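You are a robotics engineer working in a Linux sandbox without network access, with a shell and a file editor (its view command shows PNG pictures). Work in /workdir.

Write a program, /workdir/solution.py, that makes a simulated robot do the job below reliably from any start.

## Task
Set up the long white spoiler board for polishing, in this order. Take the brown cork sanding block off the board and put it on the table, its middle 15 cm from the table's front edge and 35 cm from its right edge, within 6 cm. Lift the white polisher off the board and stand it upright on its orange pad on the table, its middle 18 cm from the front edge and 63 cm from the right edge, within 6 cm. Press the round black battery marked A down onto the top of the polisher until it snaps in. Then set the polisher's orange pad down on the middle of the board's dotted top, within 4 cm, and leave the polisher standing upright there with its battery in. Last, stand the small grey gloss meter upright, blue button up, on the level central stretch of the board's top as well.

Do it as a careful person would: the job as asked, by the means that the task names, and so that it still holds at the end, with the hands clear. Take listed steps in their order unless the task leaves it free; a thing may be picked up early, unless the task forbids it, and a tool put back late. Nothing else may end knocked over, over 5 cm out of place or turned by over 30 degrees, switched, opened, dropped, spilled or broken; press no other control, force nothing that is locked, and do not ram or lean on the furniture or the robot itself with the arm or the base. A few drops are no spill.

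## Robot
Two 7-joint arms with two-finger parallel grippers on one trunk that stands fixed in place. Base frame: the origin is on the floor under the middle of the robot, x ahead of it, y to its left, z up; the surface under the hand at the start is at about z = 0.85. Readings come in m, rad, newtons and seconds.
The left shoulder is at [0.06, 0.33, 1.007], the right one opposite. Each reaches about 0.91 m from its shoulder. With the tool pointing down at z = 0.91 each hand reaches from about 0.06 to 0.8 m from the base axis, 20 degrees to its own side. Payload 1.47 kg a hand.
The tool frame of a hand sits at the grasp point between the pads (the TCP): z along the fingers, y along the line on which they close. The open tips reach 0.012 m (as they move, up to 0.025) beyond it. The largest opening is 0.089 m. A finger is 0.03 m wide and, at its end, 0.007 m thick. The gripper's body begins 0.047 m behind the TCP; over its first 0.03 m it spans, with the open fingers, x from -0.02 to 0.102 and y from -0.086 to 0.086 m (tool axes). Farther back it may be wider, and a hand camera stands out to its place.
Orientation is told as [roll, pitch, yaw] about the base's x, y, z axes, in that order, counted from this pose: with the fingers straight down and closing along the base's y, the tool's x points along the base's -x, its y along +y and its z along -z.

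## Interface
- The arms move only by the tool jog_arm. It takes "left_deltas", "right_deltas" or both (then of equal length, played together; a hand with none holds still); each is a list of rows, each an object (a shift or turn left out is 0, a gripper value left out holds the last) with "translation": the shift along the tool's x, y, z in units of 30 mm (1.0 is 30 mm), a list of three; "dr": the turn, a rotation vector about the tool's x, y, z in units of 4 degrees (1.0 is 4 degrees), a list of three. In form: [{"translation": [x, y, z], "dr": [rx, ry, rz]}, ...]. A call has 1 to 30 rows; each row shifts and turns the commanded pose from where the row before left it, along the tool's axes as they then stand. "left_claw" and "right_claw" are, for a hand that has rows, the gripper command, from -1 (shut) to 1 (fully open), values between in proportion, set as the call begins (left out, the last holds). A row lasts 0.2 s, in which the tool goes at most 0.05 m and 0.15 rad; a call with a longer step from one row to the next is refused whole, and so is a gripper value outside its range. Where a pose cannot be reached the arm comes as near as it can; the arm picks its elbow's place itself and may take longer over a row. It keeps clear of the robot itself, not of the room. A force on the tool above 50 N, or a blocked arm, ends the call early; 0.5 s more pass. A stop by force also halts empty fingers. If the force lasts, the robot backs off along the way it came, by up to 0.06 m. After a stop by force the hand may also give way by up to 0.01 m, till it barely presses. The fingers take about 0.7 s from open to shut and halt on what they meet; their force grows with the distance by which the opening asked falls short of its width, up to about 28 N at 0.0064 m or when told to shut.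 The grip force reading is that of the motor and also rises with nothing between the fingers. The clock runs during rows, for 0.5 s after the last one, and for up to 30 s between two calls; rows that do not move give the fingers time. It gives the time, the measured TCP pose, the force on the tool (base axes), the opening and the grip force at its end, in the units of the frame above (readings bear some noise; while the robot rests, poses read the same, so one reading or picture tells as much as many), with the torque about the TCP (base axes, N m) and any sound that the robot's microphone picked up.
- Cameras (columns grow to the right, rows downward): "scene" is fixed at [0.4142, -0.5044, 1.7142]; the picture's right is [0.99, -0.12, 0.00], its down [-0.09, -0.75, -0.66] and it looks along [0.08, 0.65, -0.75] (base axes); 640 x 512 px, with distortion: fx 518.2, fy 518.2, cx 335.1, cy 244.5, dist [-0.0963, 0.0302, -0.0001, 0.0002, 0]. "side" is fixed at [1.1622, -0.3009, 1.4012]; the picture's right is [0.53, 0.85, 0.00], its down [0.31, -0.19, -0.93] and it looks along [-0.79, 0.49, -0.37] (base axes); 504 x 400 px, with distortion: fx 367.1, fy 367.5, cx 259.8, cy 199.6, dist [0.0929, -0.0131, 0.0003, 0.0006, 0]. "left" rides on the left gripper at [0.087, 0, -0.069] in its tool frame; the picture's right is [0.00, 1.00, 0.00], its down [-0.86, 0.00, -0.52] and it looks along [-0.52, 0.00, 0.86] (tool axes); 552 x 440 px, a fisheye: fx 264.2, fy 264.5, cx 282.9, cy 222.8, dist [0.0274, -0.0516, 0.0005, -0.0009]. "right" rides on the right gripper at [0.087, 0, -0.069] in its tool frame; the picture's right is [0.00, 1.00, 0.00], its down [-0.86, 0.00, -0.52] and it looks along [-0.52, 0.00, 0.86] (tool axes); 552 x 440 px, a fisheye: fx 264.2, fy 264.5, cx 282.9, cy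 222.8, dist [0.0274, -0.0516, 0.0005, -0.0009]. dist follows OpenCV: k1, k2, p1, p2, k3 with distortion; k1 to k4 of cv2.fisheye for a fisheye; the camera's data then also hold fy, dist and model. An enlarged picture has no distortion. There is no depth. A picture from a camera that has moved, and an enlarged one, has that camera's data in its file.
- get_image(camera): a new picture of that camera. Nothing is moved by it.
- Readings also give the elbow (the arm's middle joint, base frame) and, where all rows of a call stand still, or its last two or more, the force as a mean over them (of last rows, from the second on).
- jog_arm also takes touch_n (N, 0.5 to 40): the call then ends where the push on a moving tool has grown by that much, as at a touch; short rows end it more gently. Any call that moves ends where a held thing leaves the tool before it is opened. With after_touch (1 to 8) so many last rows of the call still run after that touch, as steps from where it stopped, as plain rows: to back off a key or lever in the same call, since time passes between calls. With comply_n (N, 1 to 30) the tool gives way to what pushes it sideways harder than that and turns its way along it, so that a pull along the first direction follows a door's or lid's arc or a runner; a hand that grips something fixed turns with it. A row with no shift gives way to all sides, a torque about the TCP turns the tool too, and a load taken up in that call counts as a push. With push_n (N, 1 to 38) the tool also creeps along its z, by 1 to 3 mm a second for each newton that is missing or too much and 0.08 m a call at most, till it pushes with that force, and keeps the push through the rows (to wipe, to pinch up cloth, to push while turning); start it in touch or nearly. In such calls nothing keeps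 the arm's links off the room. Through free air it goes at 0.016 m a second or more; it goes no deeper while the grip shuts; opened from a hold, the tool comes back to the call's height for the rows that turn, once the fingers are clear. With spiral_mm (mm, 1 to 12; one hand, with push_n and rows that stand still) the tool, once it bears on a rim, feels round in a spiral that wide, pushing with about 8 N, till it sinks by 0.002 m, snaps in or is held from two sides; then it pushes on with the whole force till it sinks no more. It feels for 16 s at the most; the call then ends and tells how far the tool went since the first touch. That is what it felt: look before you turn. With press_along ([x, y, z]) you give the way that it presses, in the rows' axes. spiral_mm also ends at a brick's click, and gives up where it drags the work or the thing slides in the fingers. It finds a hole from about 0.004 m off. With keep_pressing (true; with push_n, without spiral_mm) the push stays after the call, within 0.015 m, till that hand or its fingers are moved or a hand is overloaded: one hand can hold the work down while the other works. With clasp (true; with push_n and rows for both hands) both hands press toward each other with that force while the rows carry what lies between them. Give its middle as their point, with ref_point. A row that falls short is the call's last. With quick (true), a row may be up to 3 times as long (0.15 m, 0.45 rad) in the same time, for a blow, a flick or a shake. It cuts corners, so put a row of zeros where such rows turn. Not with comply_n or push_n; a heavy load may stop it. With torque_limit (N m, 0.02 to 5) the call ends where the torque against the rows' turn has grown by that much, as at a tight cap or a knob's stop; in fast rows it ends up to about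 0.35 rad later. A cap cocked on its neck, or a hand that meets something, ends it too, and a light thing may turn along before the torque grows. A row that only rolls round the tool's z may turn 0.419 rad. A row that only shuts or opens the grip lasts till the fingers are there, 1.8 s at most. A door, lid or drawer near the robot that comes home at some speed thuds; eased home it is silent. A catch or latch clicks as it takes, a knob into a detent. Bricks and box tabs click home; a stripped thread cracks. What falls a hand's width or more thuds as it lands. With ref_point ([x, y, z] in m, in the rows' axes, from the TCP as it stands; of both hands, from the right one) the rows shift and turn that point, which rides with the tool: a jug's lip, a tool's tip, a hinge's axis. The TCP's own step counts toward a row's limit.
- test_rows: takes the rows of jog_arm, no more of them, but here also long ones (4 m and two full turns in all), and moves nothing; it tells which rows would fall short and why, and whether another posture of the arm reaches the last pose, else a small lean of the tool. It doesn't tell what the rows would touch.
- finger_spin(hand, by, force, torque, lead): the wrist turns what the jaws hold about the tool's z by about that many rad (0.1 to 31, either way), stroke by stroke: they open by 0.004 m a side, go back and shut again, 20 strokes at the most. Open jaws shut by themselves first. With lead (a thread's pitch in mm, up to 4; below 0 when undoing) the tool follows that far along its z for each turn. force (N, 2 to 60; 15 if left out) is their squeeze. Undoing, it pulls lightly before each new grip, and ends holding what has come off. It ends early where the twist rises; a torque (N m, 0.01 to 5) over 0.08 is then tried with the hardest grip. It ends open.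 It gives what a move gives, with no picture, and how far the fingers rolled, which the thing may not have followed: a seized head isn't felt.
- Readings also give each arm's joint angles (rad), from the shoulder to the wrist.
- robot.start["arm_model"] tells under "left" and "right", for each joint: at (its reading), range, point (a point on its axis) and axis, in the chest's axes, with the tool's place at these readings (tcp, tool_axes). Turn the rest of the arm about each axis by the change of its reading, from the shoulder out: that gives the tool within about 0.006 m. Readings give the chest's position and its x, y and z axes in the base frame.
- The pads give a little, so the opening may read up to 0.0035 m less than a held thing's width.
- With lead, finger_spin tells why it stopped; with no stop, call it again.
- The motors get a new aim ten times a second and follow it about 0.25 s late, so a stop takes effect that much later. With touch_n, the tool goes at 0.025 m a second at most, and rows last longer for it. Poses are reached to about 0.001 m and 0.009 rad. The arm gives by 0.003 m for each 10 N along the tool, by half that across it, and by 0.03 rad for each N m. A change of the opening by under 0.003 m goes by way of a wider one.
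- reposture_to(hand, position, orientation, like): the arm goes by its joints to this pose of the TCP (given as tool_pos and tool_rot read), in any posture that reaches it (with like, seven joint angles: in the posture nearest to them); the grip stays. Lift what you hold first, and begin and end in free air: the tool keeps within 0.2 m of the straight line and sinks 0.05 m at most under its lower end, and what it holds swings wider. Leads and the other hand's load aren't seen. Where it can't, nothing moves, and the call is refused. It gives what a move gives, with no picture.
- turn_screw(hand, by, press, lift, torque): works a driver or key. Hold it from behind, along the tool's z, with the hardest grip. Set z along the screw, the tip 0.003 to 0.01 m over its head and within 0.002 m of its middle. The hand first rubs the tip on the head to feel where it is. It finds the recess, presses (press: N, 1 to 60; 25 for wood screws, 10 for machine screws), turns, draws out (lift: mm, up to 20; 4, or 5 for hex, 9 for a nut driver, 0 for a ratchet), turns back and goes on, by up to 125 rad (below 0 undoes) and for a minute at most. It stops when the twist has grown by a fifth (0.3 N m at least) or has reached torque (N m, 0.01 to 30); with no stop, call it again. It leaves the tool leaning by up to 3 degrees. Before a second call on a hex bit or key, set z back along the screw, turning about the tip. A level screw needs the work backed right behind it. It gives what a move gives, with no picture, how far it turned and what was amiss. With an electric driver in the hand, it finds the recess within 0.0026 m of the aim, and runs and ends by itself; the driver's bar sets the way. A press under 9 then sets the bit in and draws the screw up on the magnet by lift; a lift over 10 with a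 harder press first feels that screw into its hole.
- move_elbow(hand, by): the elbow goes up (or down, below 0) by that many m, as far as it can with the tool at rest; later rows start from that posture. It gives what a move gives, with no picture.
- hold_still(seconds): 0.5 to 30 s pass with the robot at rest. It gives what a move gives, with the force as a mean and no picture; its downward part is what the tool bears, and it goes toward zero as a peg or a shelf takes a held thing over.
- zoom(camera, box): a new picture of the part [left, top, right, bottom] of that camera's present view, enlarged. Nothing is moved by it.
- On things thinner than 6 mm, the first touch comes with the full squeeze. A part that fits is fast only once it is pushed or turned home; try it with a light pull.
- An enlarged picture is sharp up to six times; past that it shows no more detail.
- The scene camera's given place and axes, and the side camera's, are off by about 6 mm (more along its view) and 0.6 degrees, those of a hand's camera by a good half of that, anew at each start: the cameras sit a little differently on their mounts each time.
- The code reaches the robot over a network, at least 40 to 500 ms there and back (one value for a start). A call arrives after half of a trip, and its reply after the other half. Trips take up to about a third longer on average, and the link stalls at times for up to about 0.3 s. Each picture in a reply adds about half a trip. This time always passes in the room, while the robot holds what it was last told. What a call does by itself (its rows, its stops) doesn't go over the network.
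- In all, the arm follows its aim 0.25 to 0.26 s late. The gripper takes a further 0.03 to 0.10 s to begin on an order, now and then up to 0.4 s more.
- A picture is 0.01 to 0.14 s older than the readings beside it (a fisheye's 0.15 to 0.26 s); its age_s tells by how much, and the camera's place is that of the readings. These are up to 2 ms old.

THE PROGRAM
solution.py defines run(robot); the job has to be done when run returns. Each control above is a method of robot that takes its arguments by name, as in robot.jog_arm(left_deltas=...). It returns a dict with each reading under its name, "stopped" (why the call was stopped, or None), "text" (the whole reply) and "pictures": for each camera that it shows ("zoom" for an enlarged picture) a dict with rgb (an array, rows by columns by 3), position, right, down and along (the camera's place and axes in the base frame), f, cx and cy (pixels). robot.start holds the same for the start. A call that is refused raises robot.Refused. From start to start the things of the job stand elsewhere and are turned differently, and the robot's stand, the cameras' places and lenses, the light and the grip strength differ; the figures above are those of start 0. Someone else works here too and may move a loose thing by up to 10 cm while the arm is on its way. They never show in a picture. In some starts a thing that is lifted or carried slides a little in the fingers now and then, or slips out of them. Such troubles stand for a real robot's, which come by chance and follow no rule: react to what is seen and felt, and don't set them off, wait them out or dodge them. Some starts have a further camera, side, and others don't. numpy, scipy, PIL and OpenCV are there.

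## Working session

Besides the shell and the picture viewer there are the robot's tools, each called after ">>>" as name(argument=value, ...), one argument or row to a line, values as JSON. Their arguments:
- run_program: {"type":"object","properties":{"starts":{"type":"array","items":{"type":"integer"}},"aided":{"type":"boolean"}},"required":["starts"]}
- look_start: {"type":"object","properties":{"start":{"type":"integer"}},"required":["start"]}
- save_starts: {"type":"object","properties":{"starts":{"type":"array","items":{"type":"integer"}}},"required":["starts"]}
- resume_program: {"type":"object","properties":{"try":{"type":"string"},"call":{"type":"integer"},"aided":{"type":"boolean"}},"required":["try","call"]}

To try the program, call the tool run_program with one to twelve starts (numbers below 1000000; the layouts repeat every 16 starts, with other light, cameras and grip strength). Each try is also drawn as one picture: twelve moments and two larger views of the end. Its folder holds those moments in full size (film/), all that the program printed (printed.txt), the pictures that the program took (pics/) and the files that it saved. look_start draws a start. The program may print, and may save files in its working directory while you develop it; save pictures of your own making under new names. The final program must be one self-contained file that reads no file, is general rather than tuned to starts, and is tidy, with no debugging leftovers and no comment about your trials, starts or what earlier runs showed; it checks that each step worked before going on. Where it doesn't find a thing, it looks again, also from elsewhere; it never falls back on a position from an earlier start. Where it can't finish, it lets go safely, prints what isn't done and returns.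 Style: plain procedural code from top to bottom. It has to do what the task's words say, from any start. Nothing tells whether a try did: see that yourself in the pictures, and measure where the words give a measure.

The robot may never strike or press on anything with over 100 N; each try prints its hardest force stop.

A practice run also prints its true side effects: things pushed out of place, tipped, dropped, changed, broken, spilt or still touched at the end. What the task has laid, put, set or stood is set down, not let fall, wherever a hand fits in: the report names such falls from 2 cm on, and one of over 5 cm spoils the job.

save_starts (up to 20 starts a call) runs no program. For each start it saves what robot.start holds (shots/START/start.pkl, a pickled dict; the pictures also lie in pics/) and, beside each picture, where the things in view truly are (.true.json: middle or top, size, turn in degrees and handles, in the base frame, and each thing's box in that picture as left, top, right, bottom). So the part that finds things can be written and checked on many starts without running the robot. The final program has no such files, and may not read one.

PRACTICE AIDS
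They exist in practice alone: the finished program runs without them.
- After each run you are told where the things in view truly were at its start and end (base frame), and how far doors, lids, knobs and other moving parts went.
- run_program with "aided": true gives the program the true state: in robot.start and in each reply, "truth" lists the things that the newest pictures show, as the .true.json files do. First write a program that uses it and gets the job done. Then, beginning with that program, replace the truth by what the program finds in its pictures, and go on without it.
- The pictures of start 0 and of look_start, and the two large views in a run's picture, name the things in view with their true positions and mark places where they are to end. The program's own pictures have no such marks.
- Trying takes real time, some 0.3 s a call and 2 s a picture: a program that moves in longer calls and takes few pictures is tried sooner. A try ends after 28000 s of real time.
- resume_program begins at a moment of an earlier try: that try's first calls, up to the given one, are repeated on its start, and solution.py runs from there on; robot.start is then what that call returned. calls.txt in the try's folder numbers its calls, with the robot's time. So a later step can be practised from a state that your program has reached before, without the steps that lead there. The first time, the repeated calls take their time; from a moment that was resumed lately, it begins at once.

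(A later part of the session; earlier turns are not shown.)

View /workdir/ends.png

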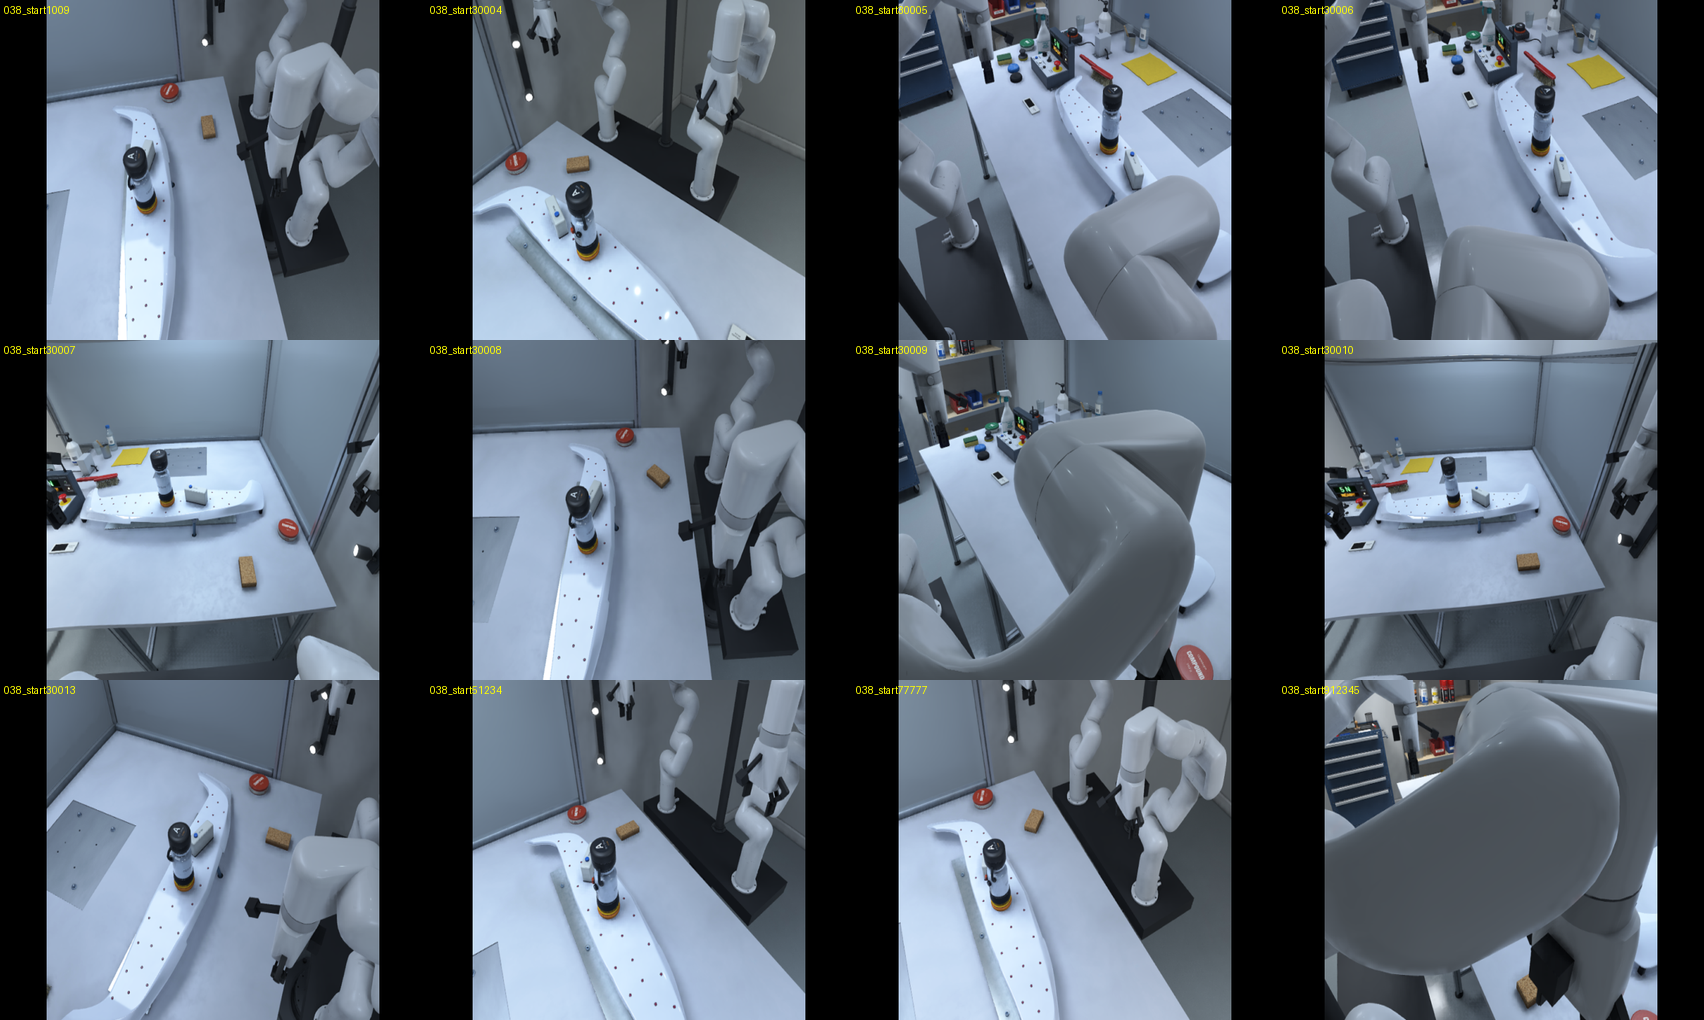

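View /workdir/runs/038_start30006/film.png

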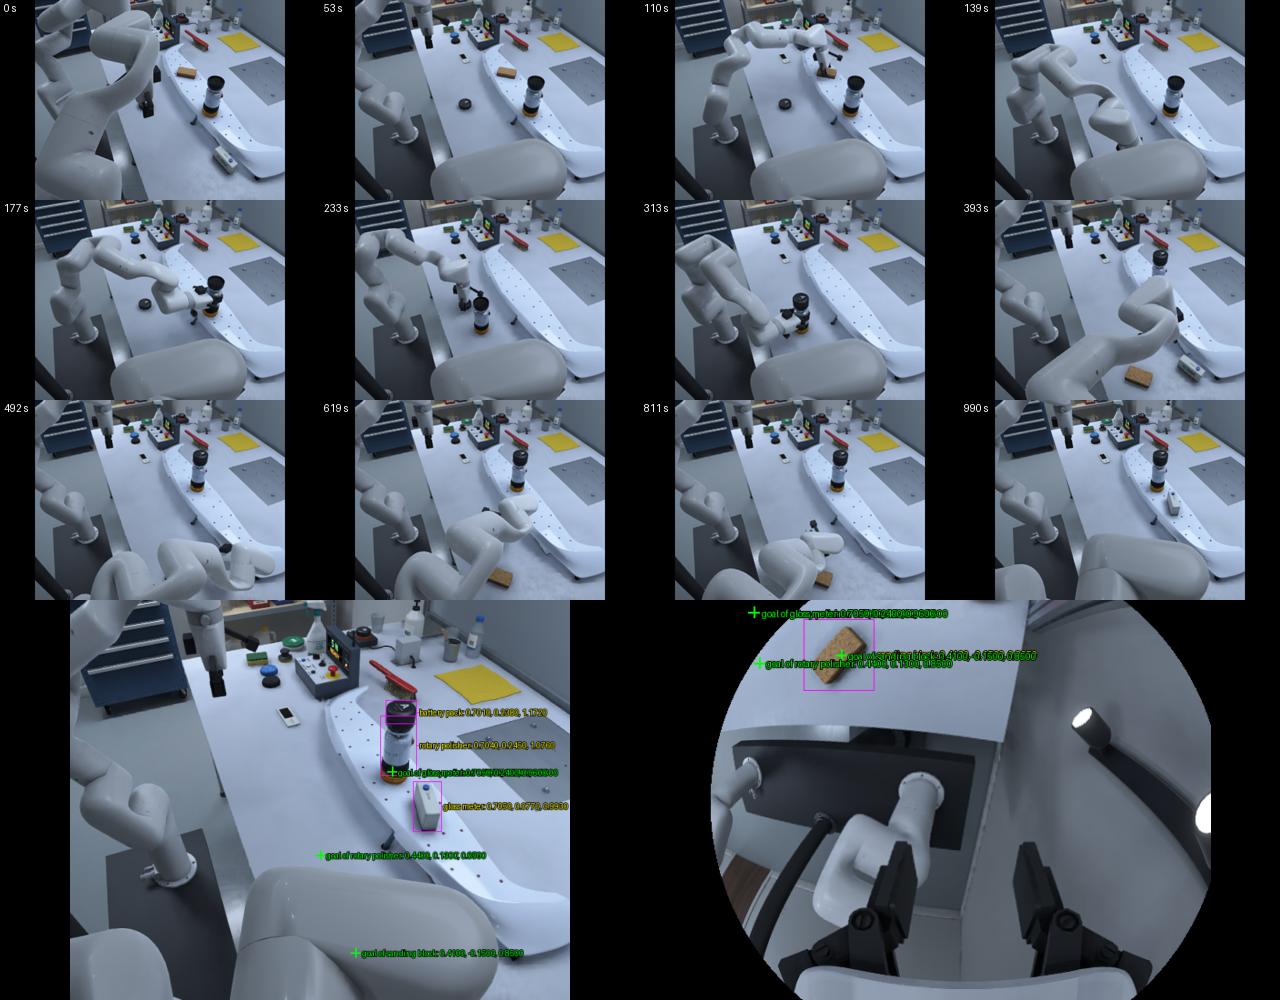

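View /workdir/runs/038_start912345/film.png

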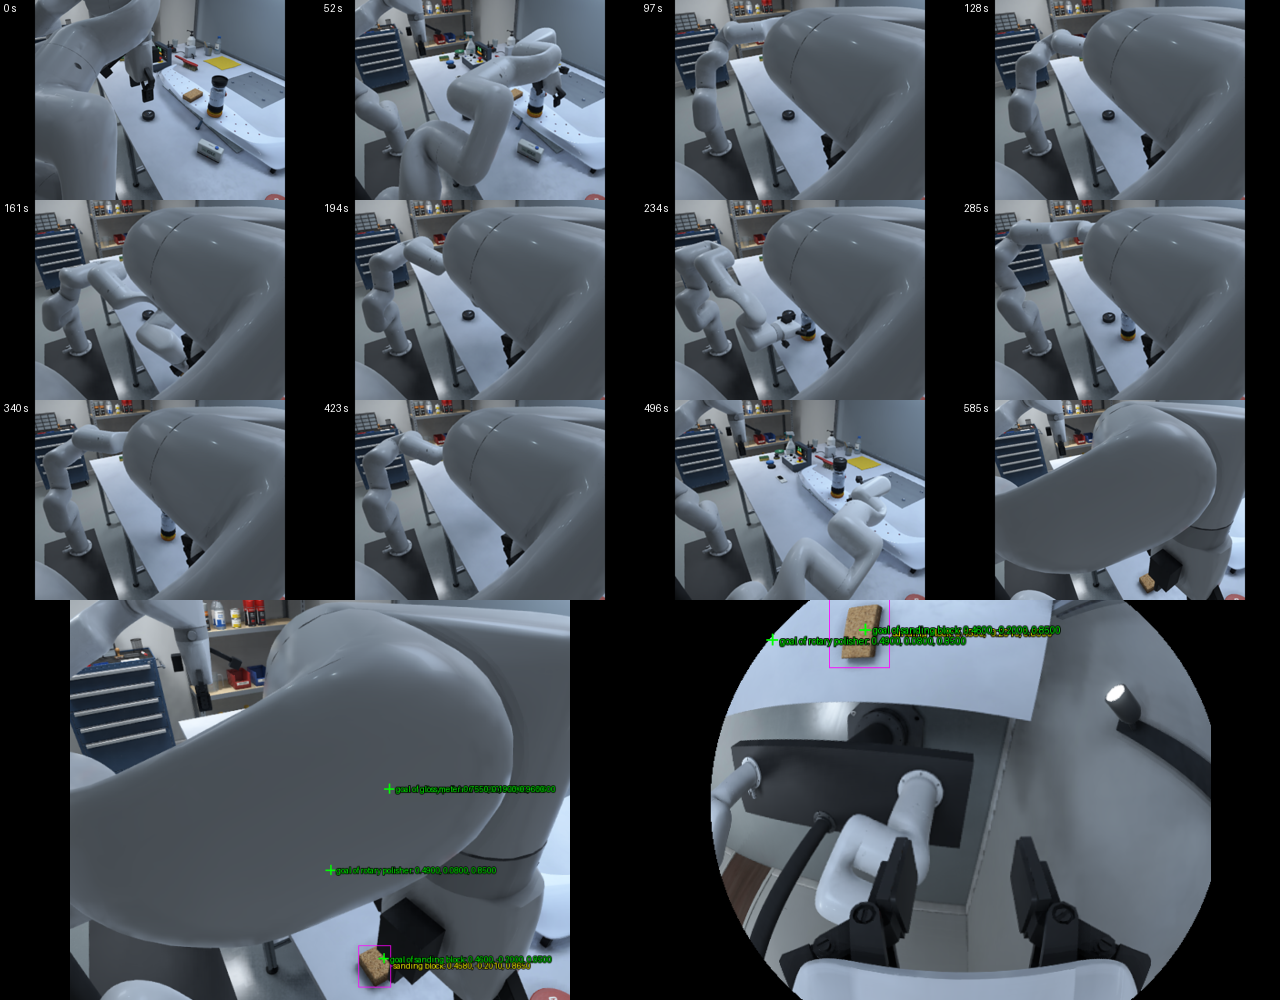

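```bash
cd /workdir && python - <<'E'
import glob
from PIL import Image,ImageDraw
def pics(d): return sorted(p for p in glob.glob(f'runs/{d}/pics/*.png'))
sel=[]
for d in ('038_start30009','038_start912345','037_start2000'):
    p=pics(d); sel+= [(d,p[-1])]
im=Image.new('RGB',(552*3,440))
for i,(d,f) in enumerate(sel):
    a=Image.open(f).convert('RGB').resize((552,440)); ImageDraw.Draw(a).text((4,4),d+' '+f.split('/')[-1],fill=(255,255,0)); im.paste(a,(552*i,0))
im.save('last3.png')
W,H=276,220
rows=[]
for d in ('038_start1009','038_start30006'):
    p=[f for f in pics(d) if 'right' in f][3:]
    print(d,len(p))
    step=max(1,len(p)/18)
    rows+=[(d,p[int(i*step)]) for i in range(min(18,len(p)))]
im=Image.new('RGB',(W*6,H*6))
for i,(d,f) in enumerate(rows):
    a=Image.open(f).convert('RGB').resize((W,H),Image.LANCZOS); ImageDraw.Draw(a).text((4,4),d[4:]+' '+f.split('/')[-1],fill=(255,255,0)); im.paste(a,(W*(i%6),H*(i//6)))
im.save('meter2.png')
E
```

```text
038_start1009 26
038_start30006 33
```

View /workdir/last3.png

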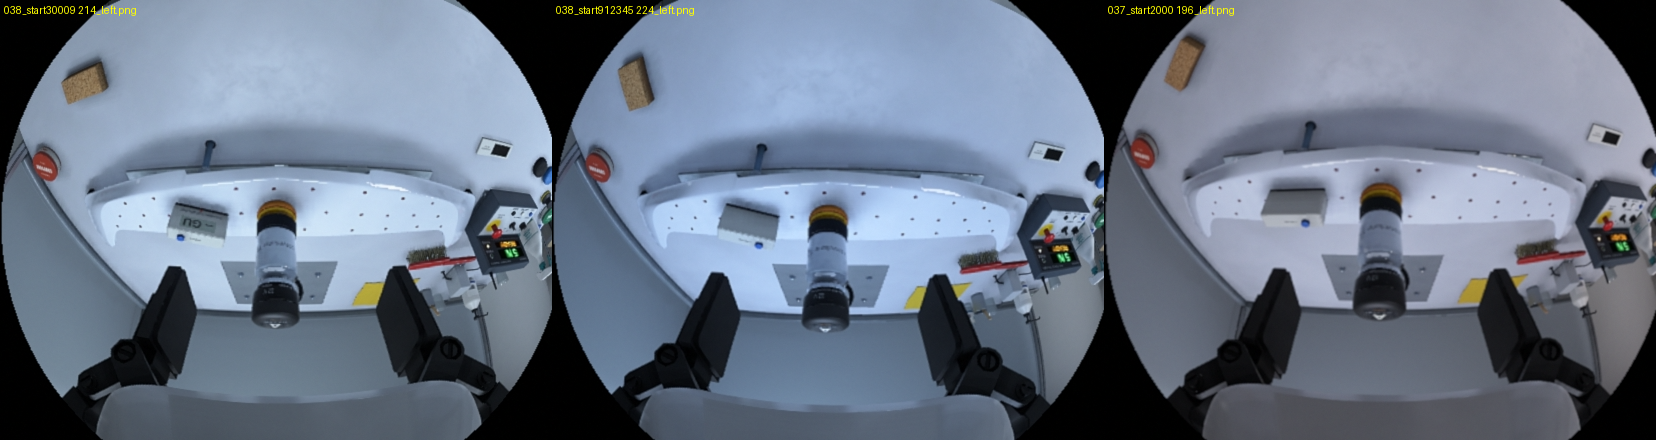

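View /workdir/meter2.png

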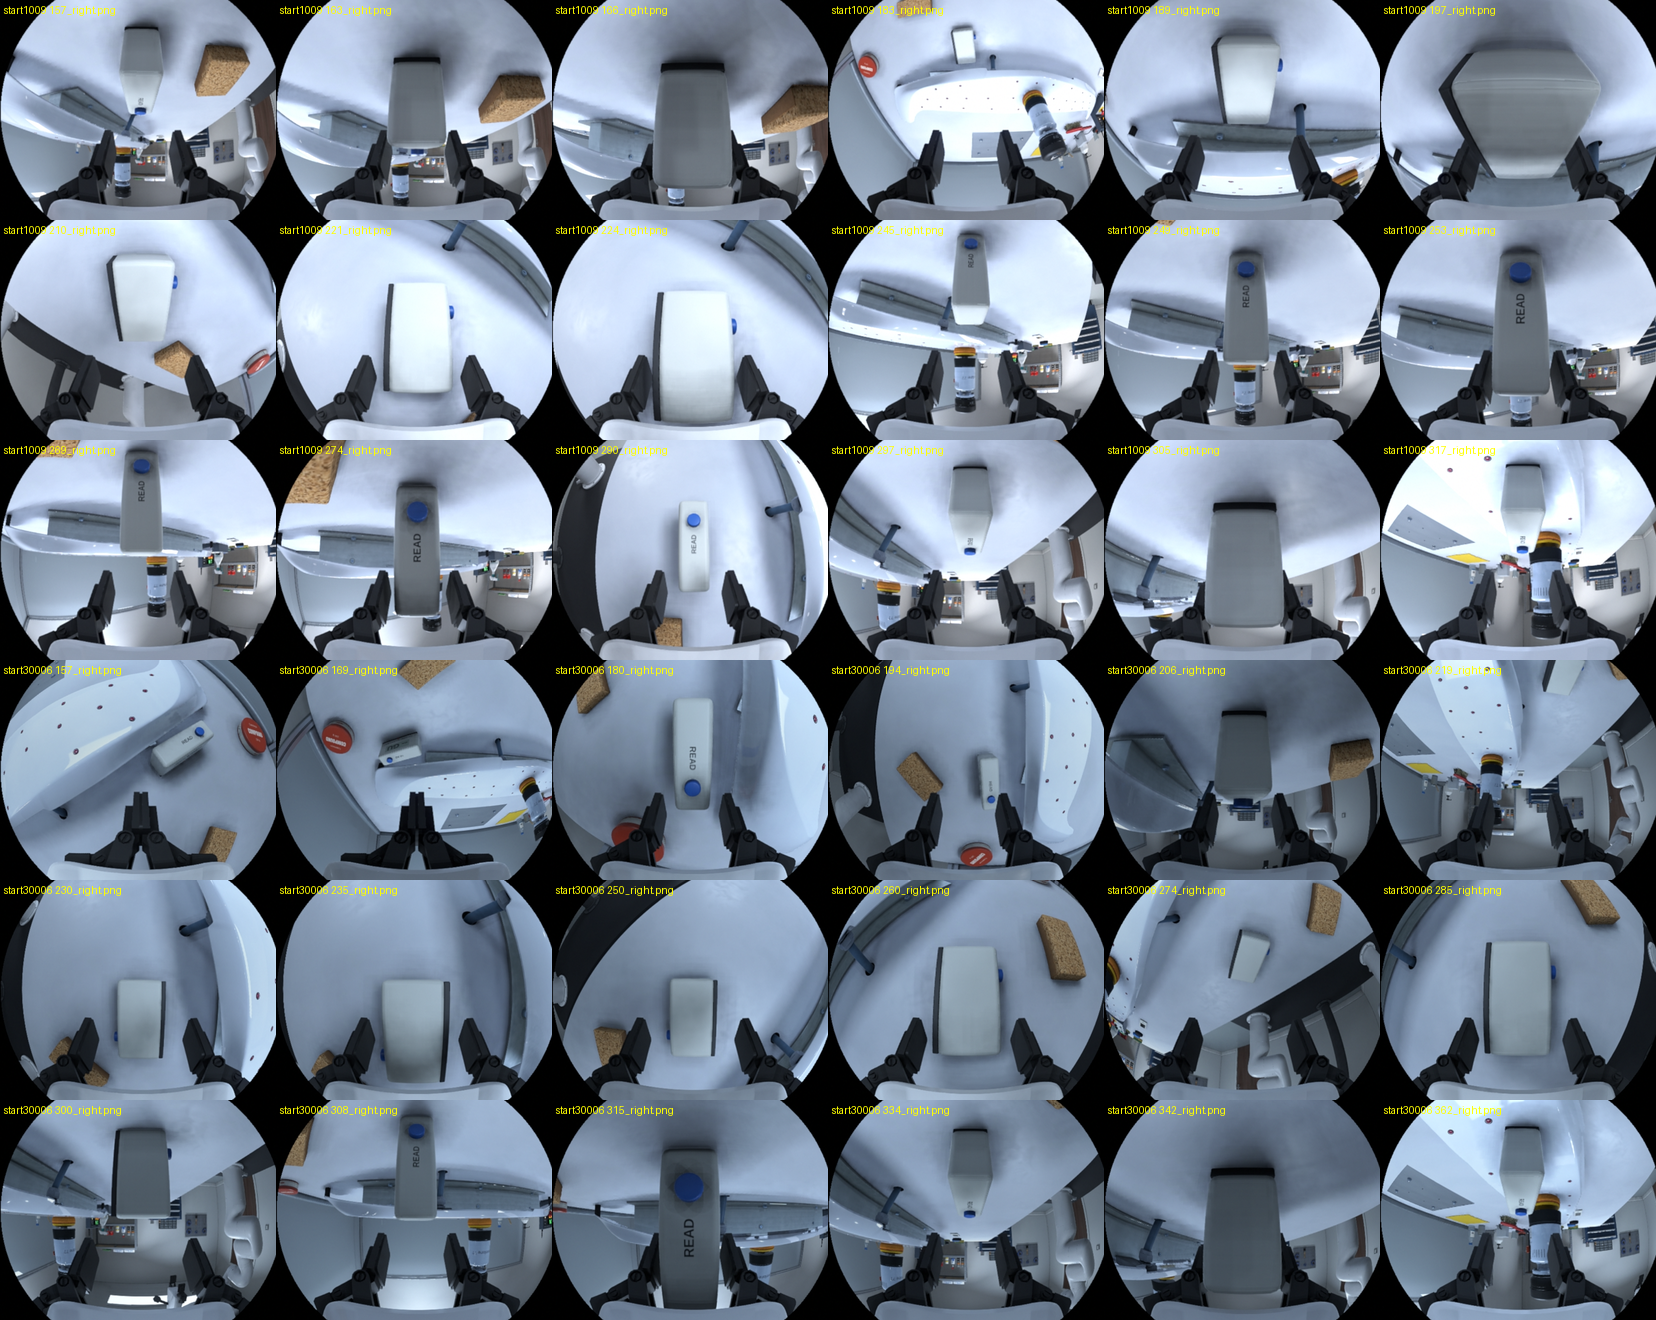

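```bash
cd /workdir && for d in runs/03[678]_*; do cmp -s solution.py $d/solution.py || echo differs $d; done; echo same-check done; grep -c "dev_\|open(\|truth" solution.py; grep -l "not in the fingers" runs/03[678]_*/printed.txt | wc -l; cat runs/03[678]_*/printed.txt | sort | uniq -c; python - <<'E'
import glob
from PIL import Image,ImageDraw
W,H=276,220
rows=[]
for d in ('038_start30008','038_start77777'):
    p=sorted(f for f in glob.glob(f'runs/{d}/pics/*right.png'))[3:]
    p=p[-13:-1]
    rows+=[(d,f) for f in p]+[None]*(12-len(p))
im=Image.new('RGB',(W*6,H*4))
for i,r in enumerate(rows):
    if r:
        a=Image.open(r[1]).convert('RGB').resize((W,H),Image.LANCZOS); ImageDraw.Draw(a).text((4,4),r[0][4:]+' '+r[1].split('/')[-1],fill=(255,255,0)); im.paste(a,(W*(i%6),H*(i//6)))
im.save('meter2.png')
E
```

```text
same-check done
0
12
      5 The battery is not in the fingers; looking for it again.
      5 The block is not in the fingers; looking for it again.
     36 The board is set up for polishing.
      8 The meter is not in the fingers; looking for it again.
```

View /workdir/meter2.png

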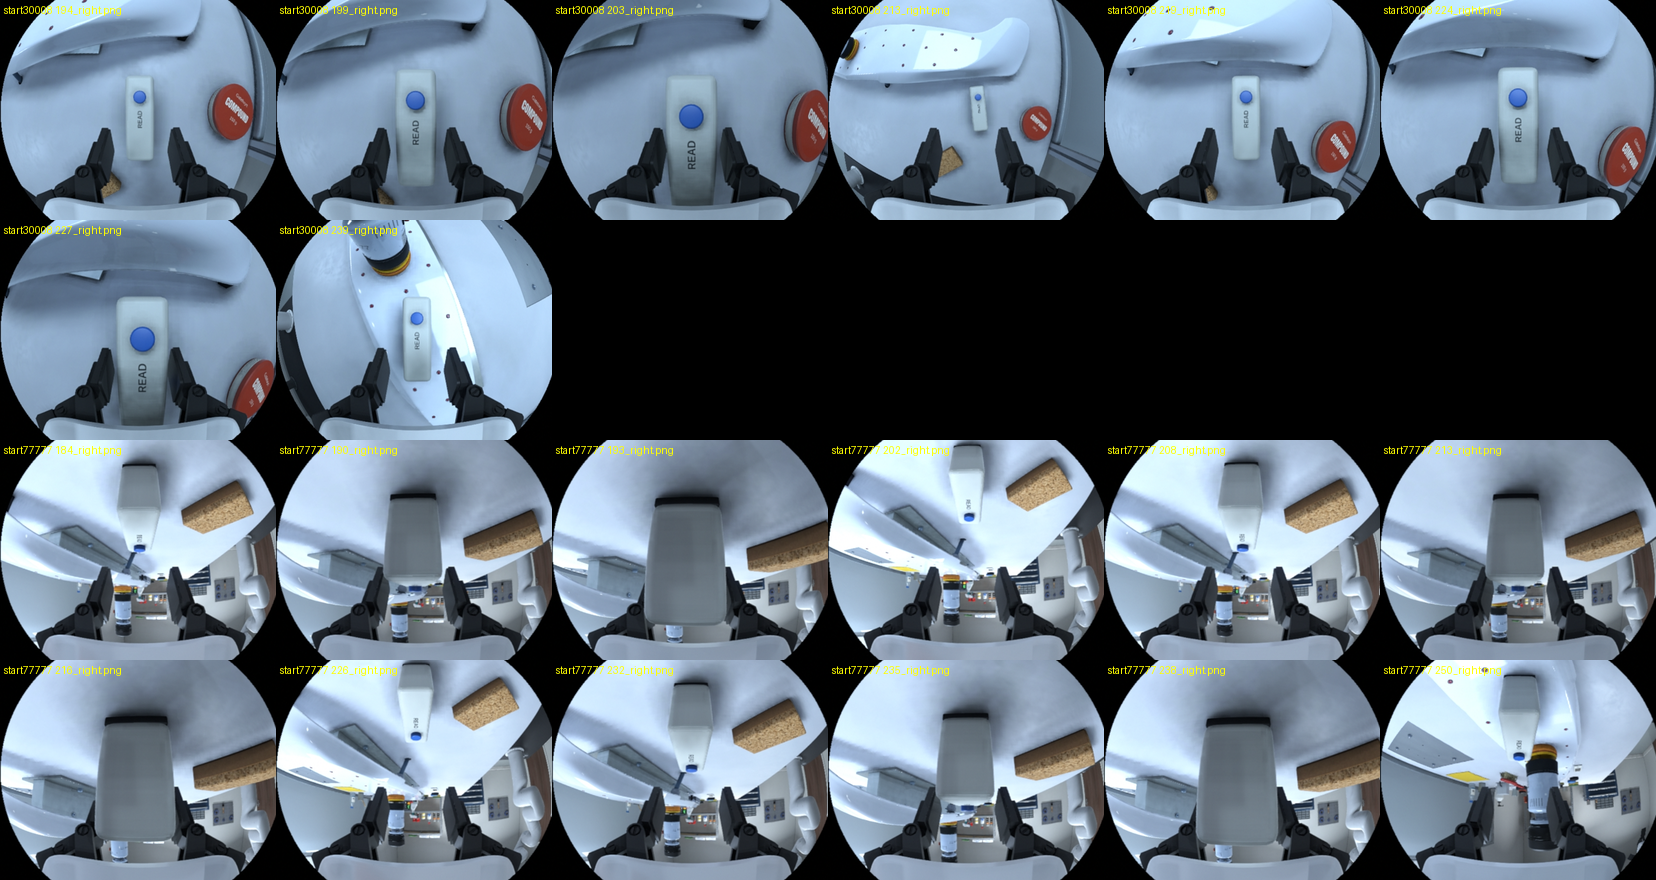

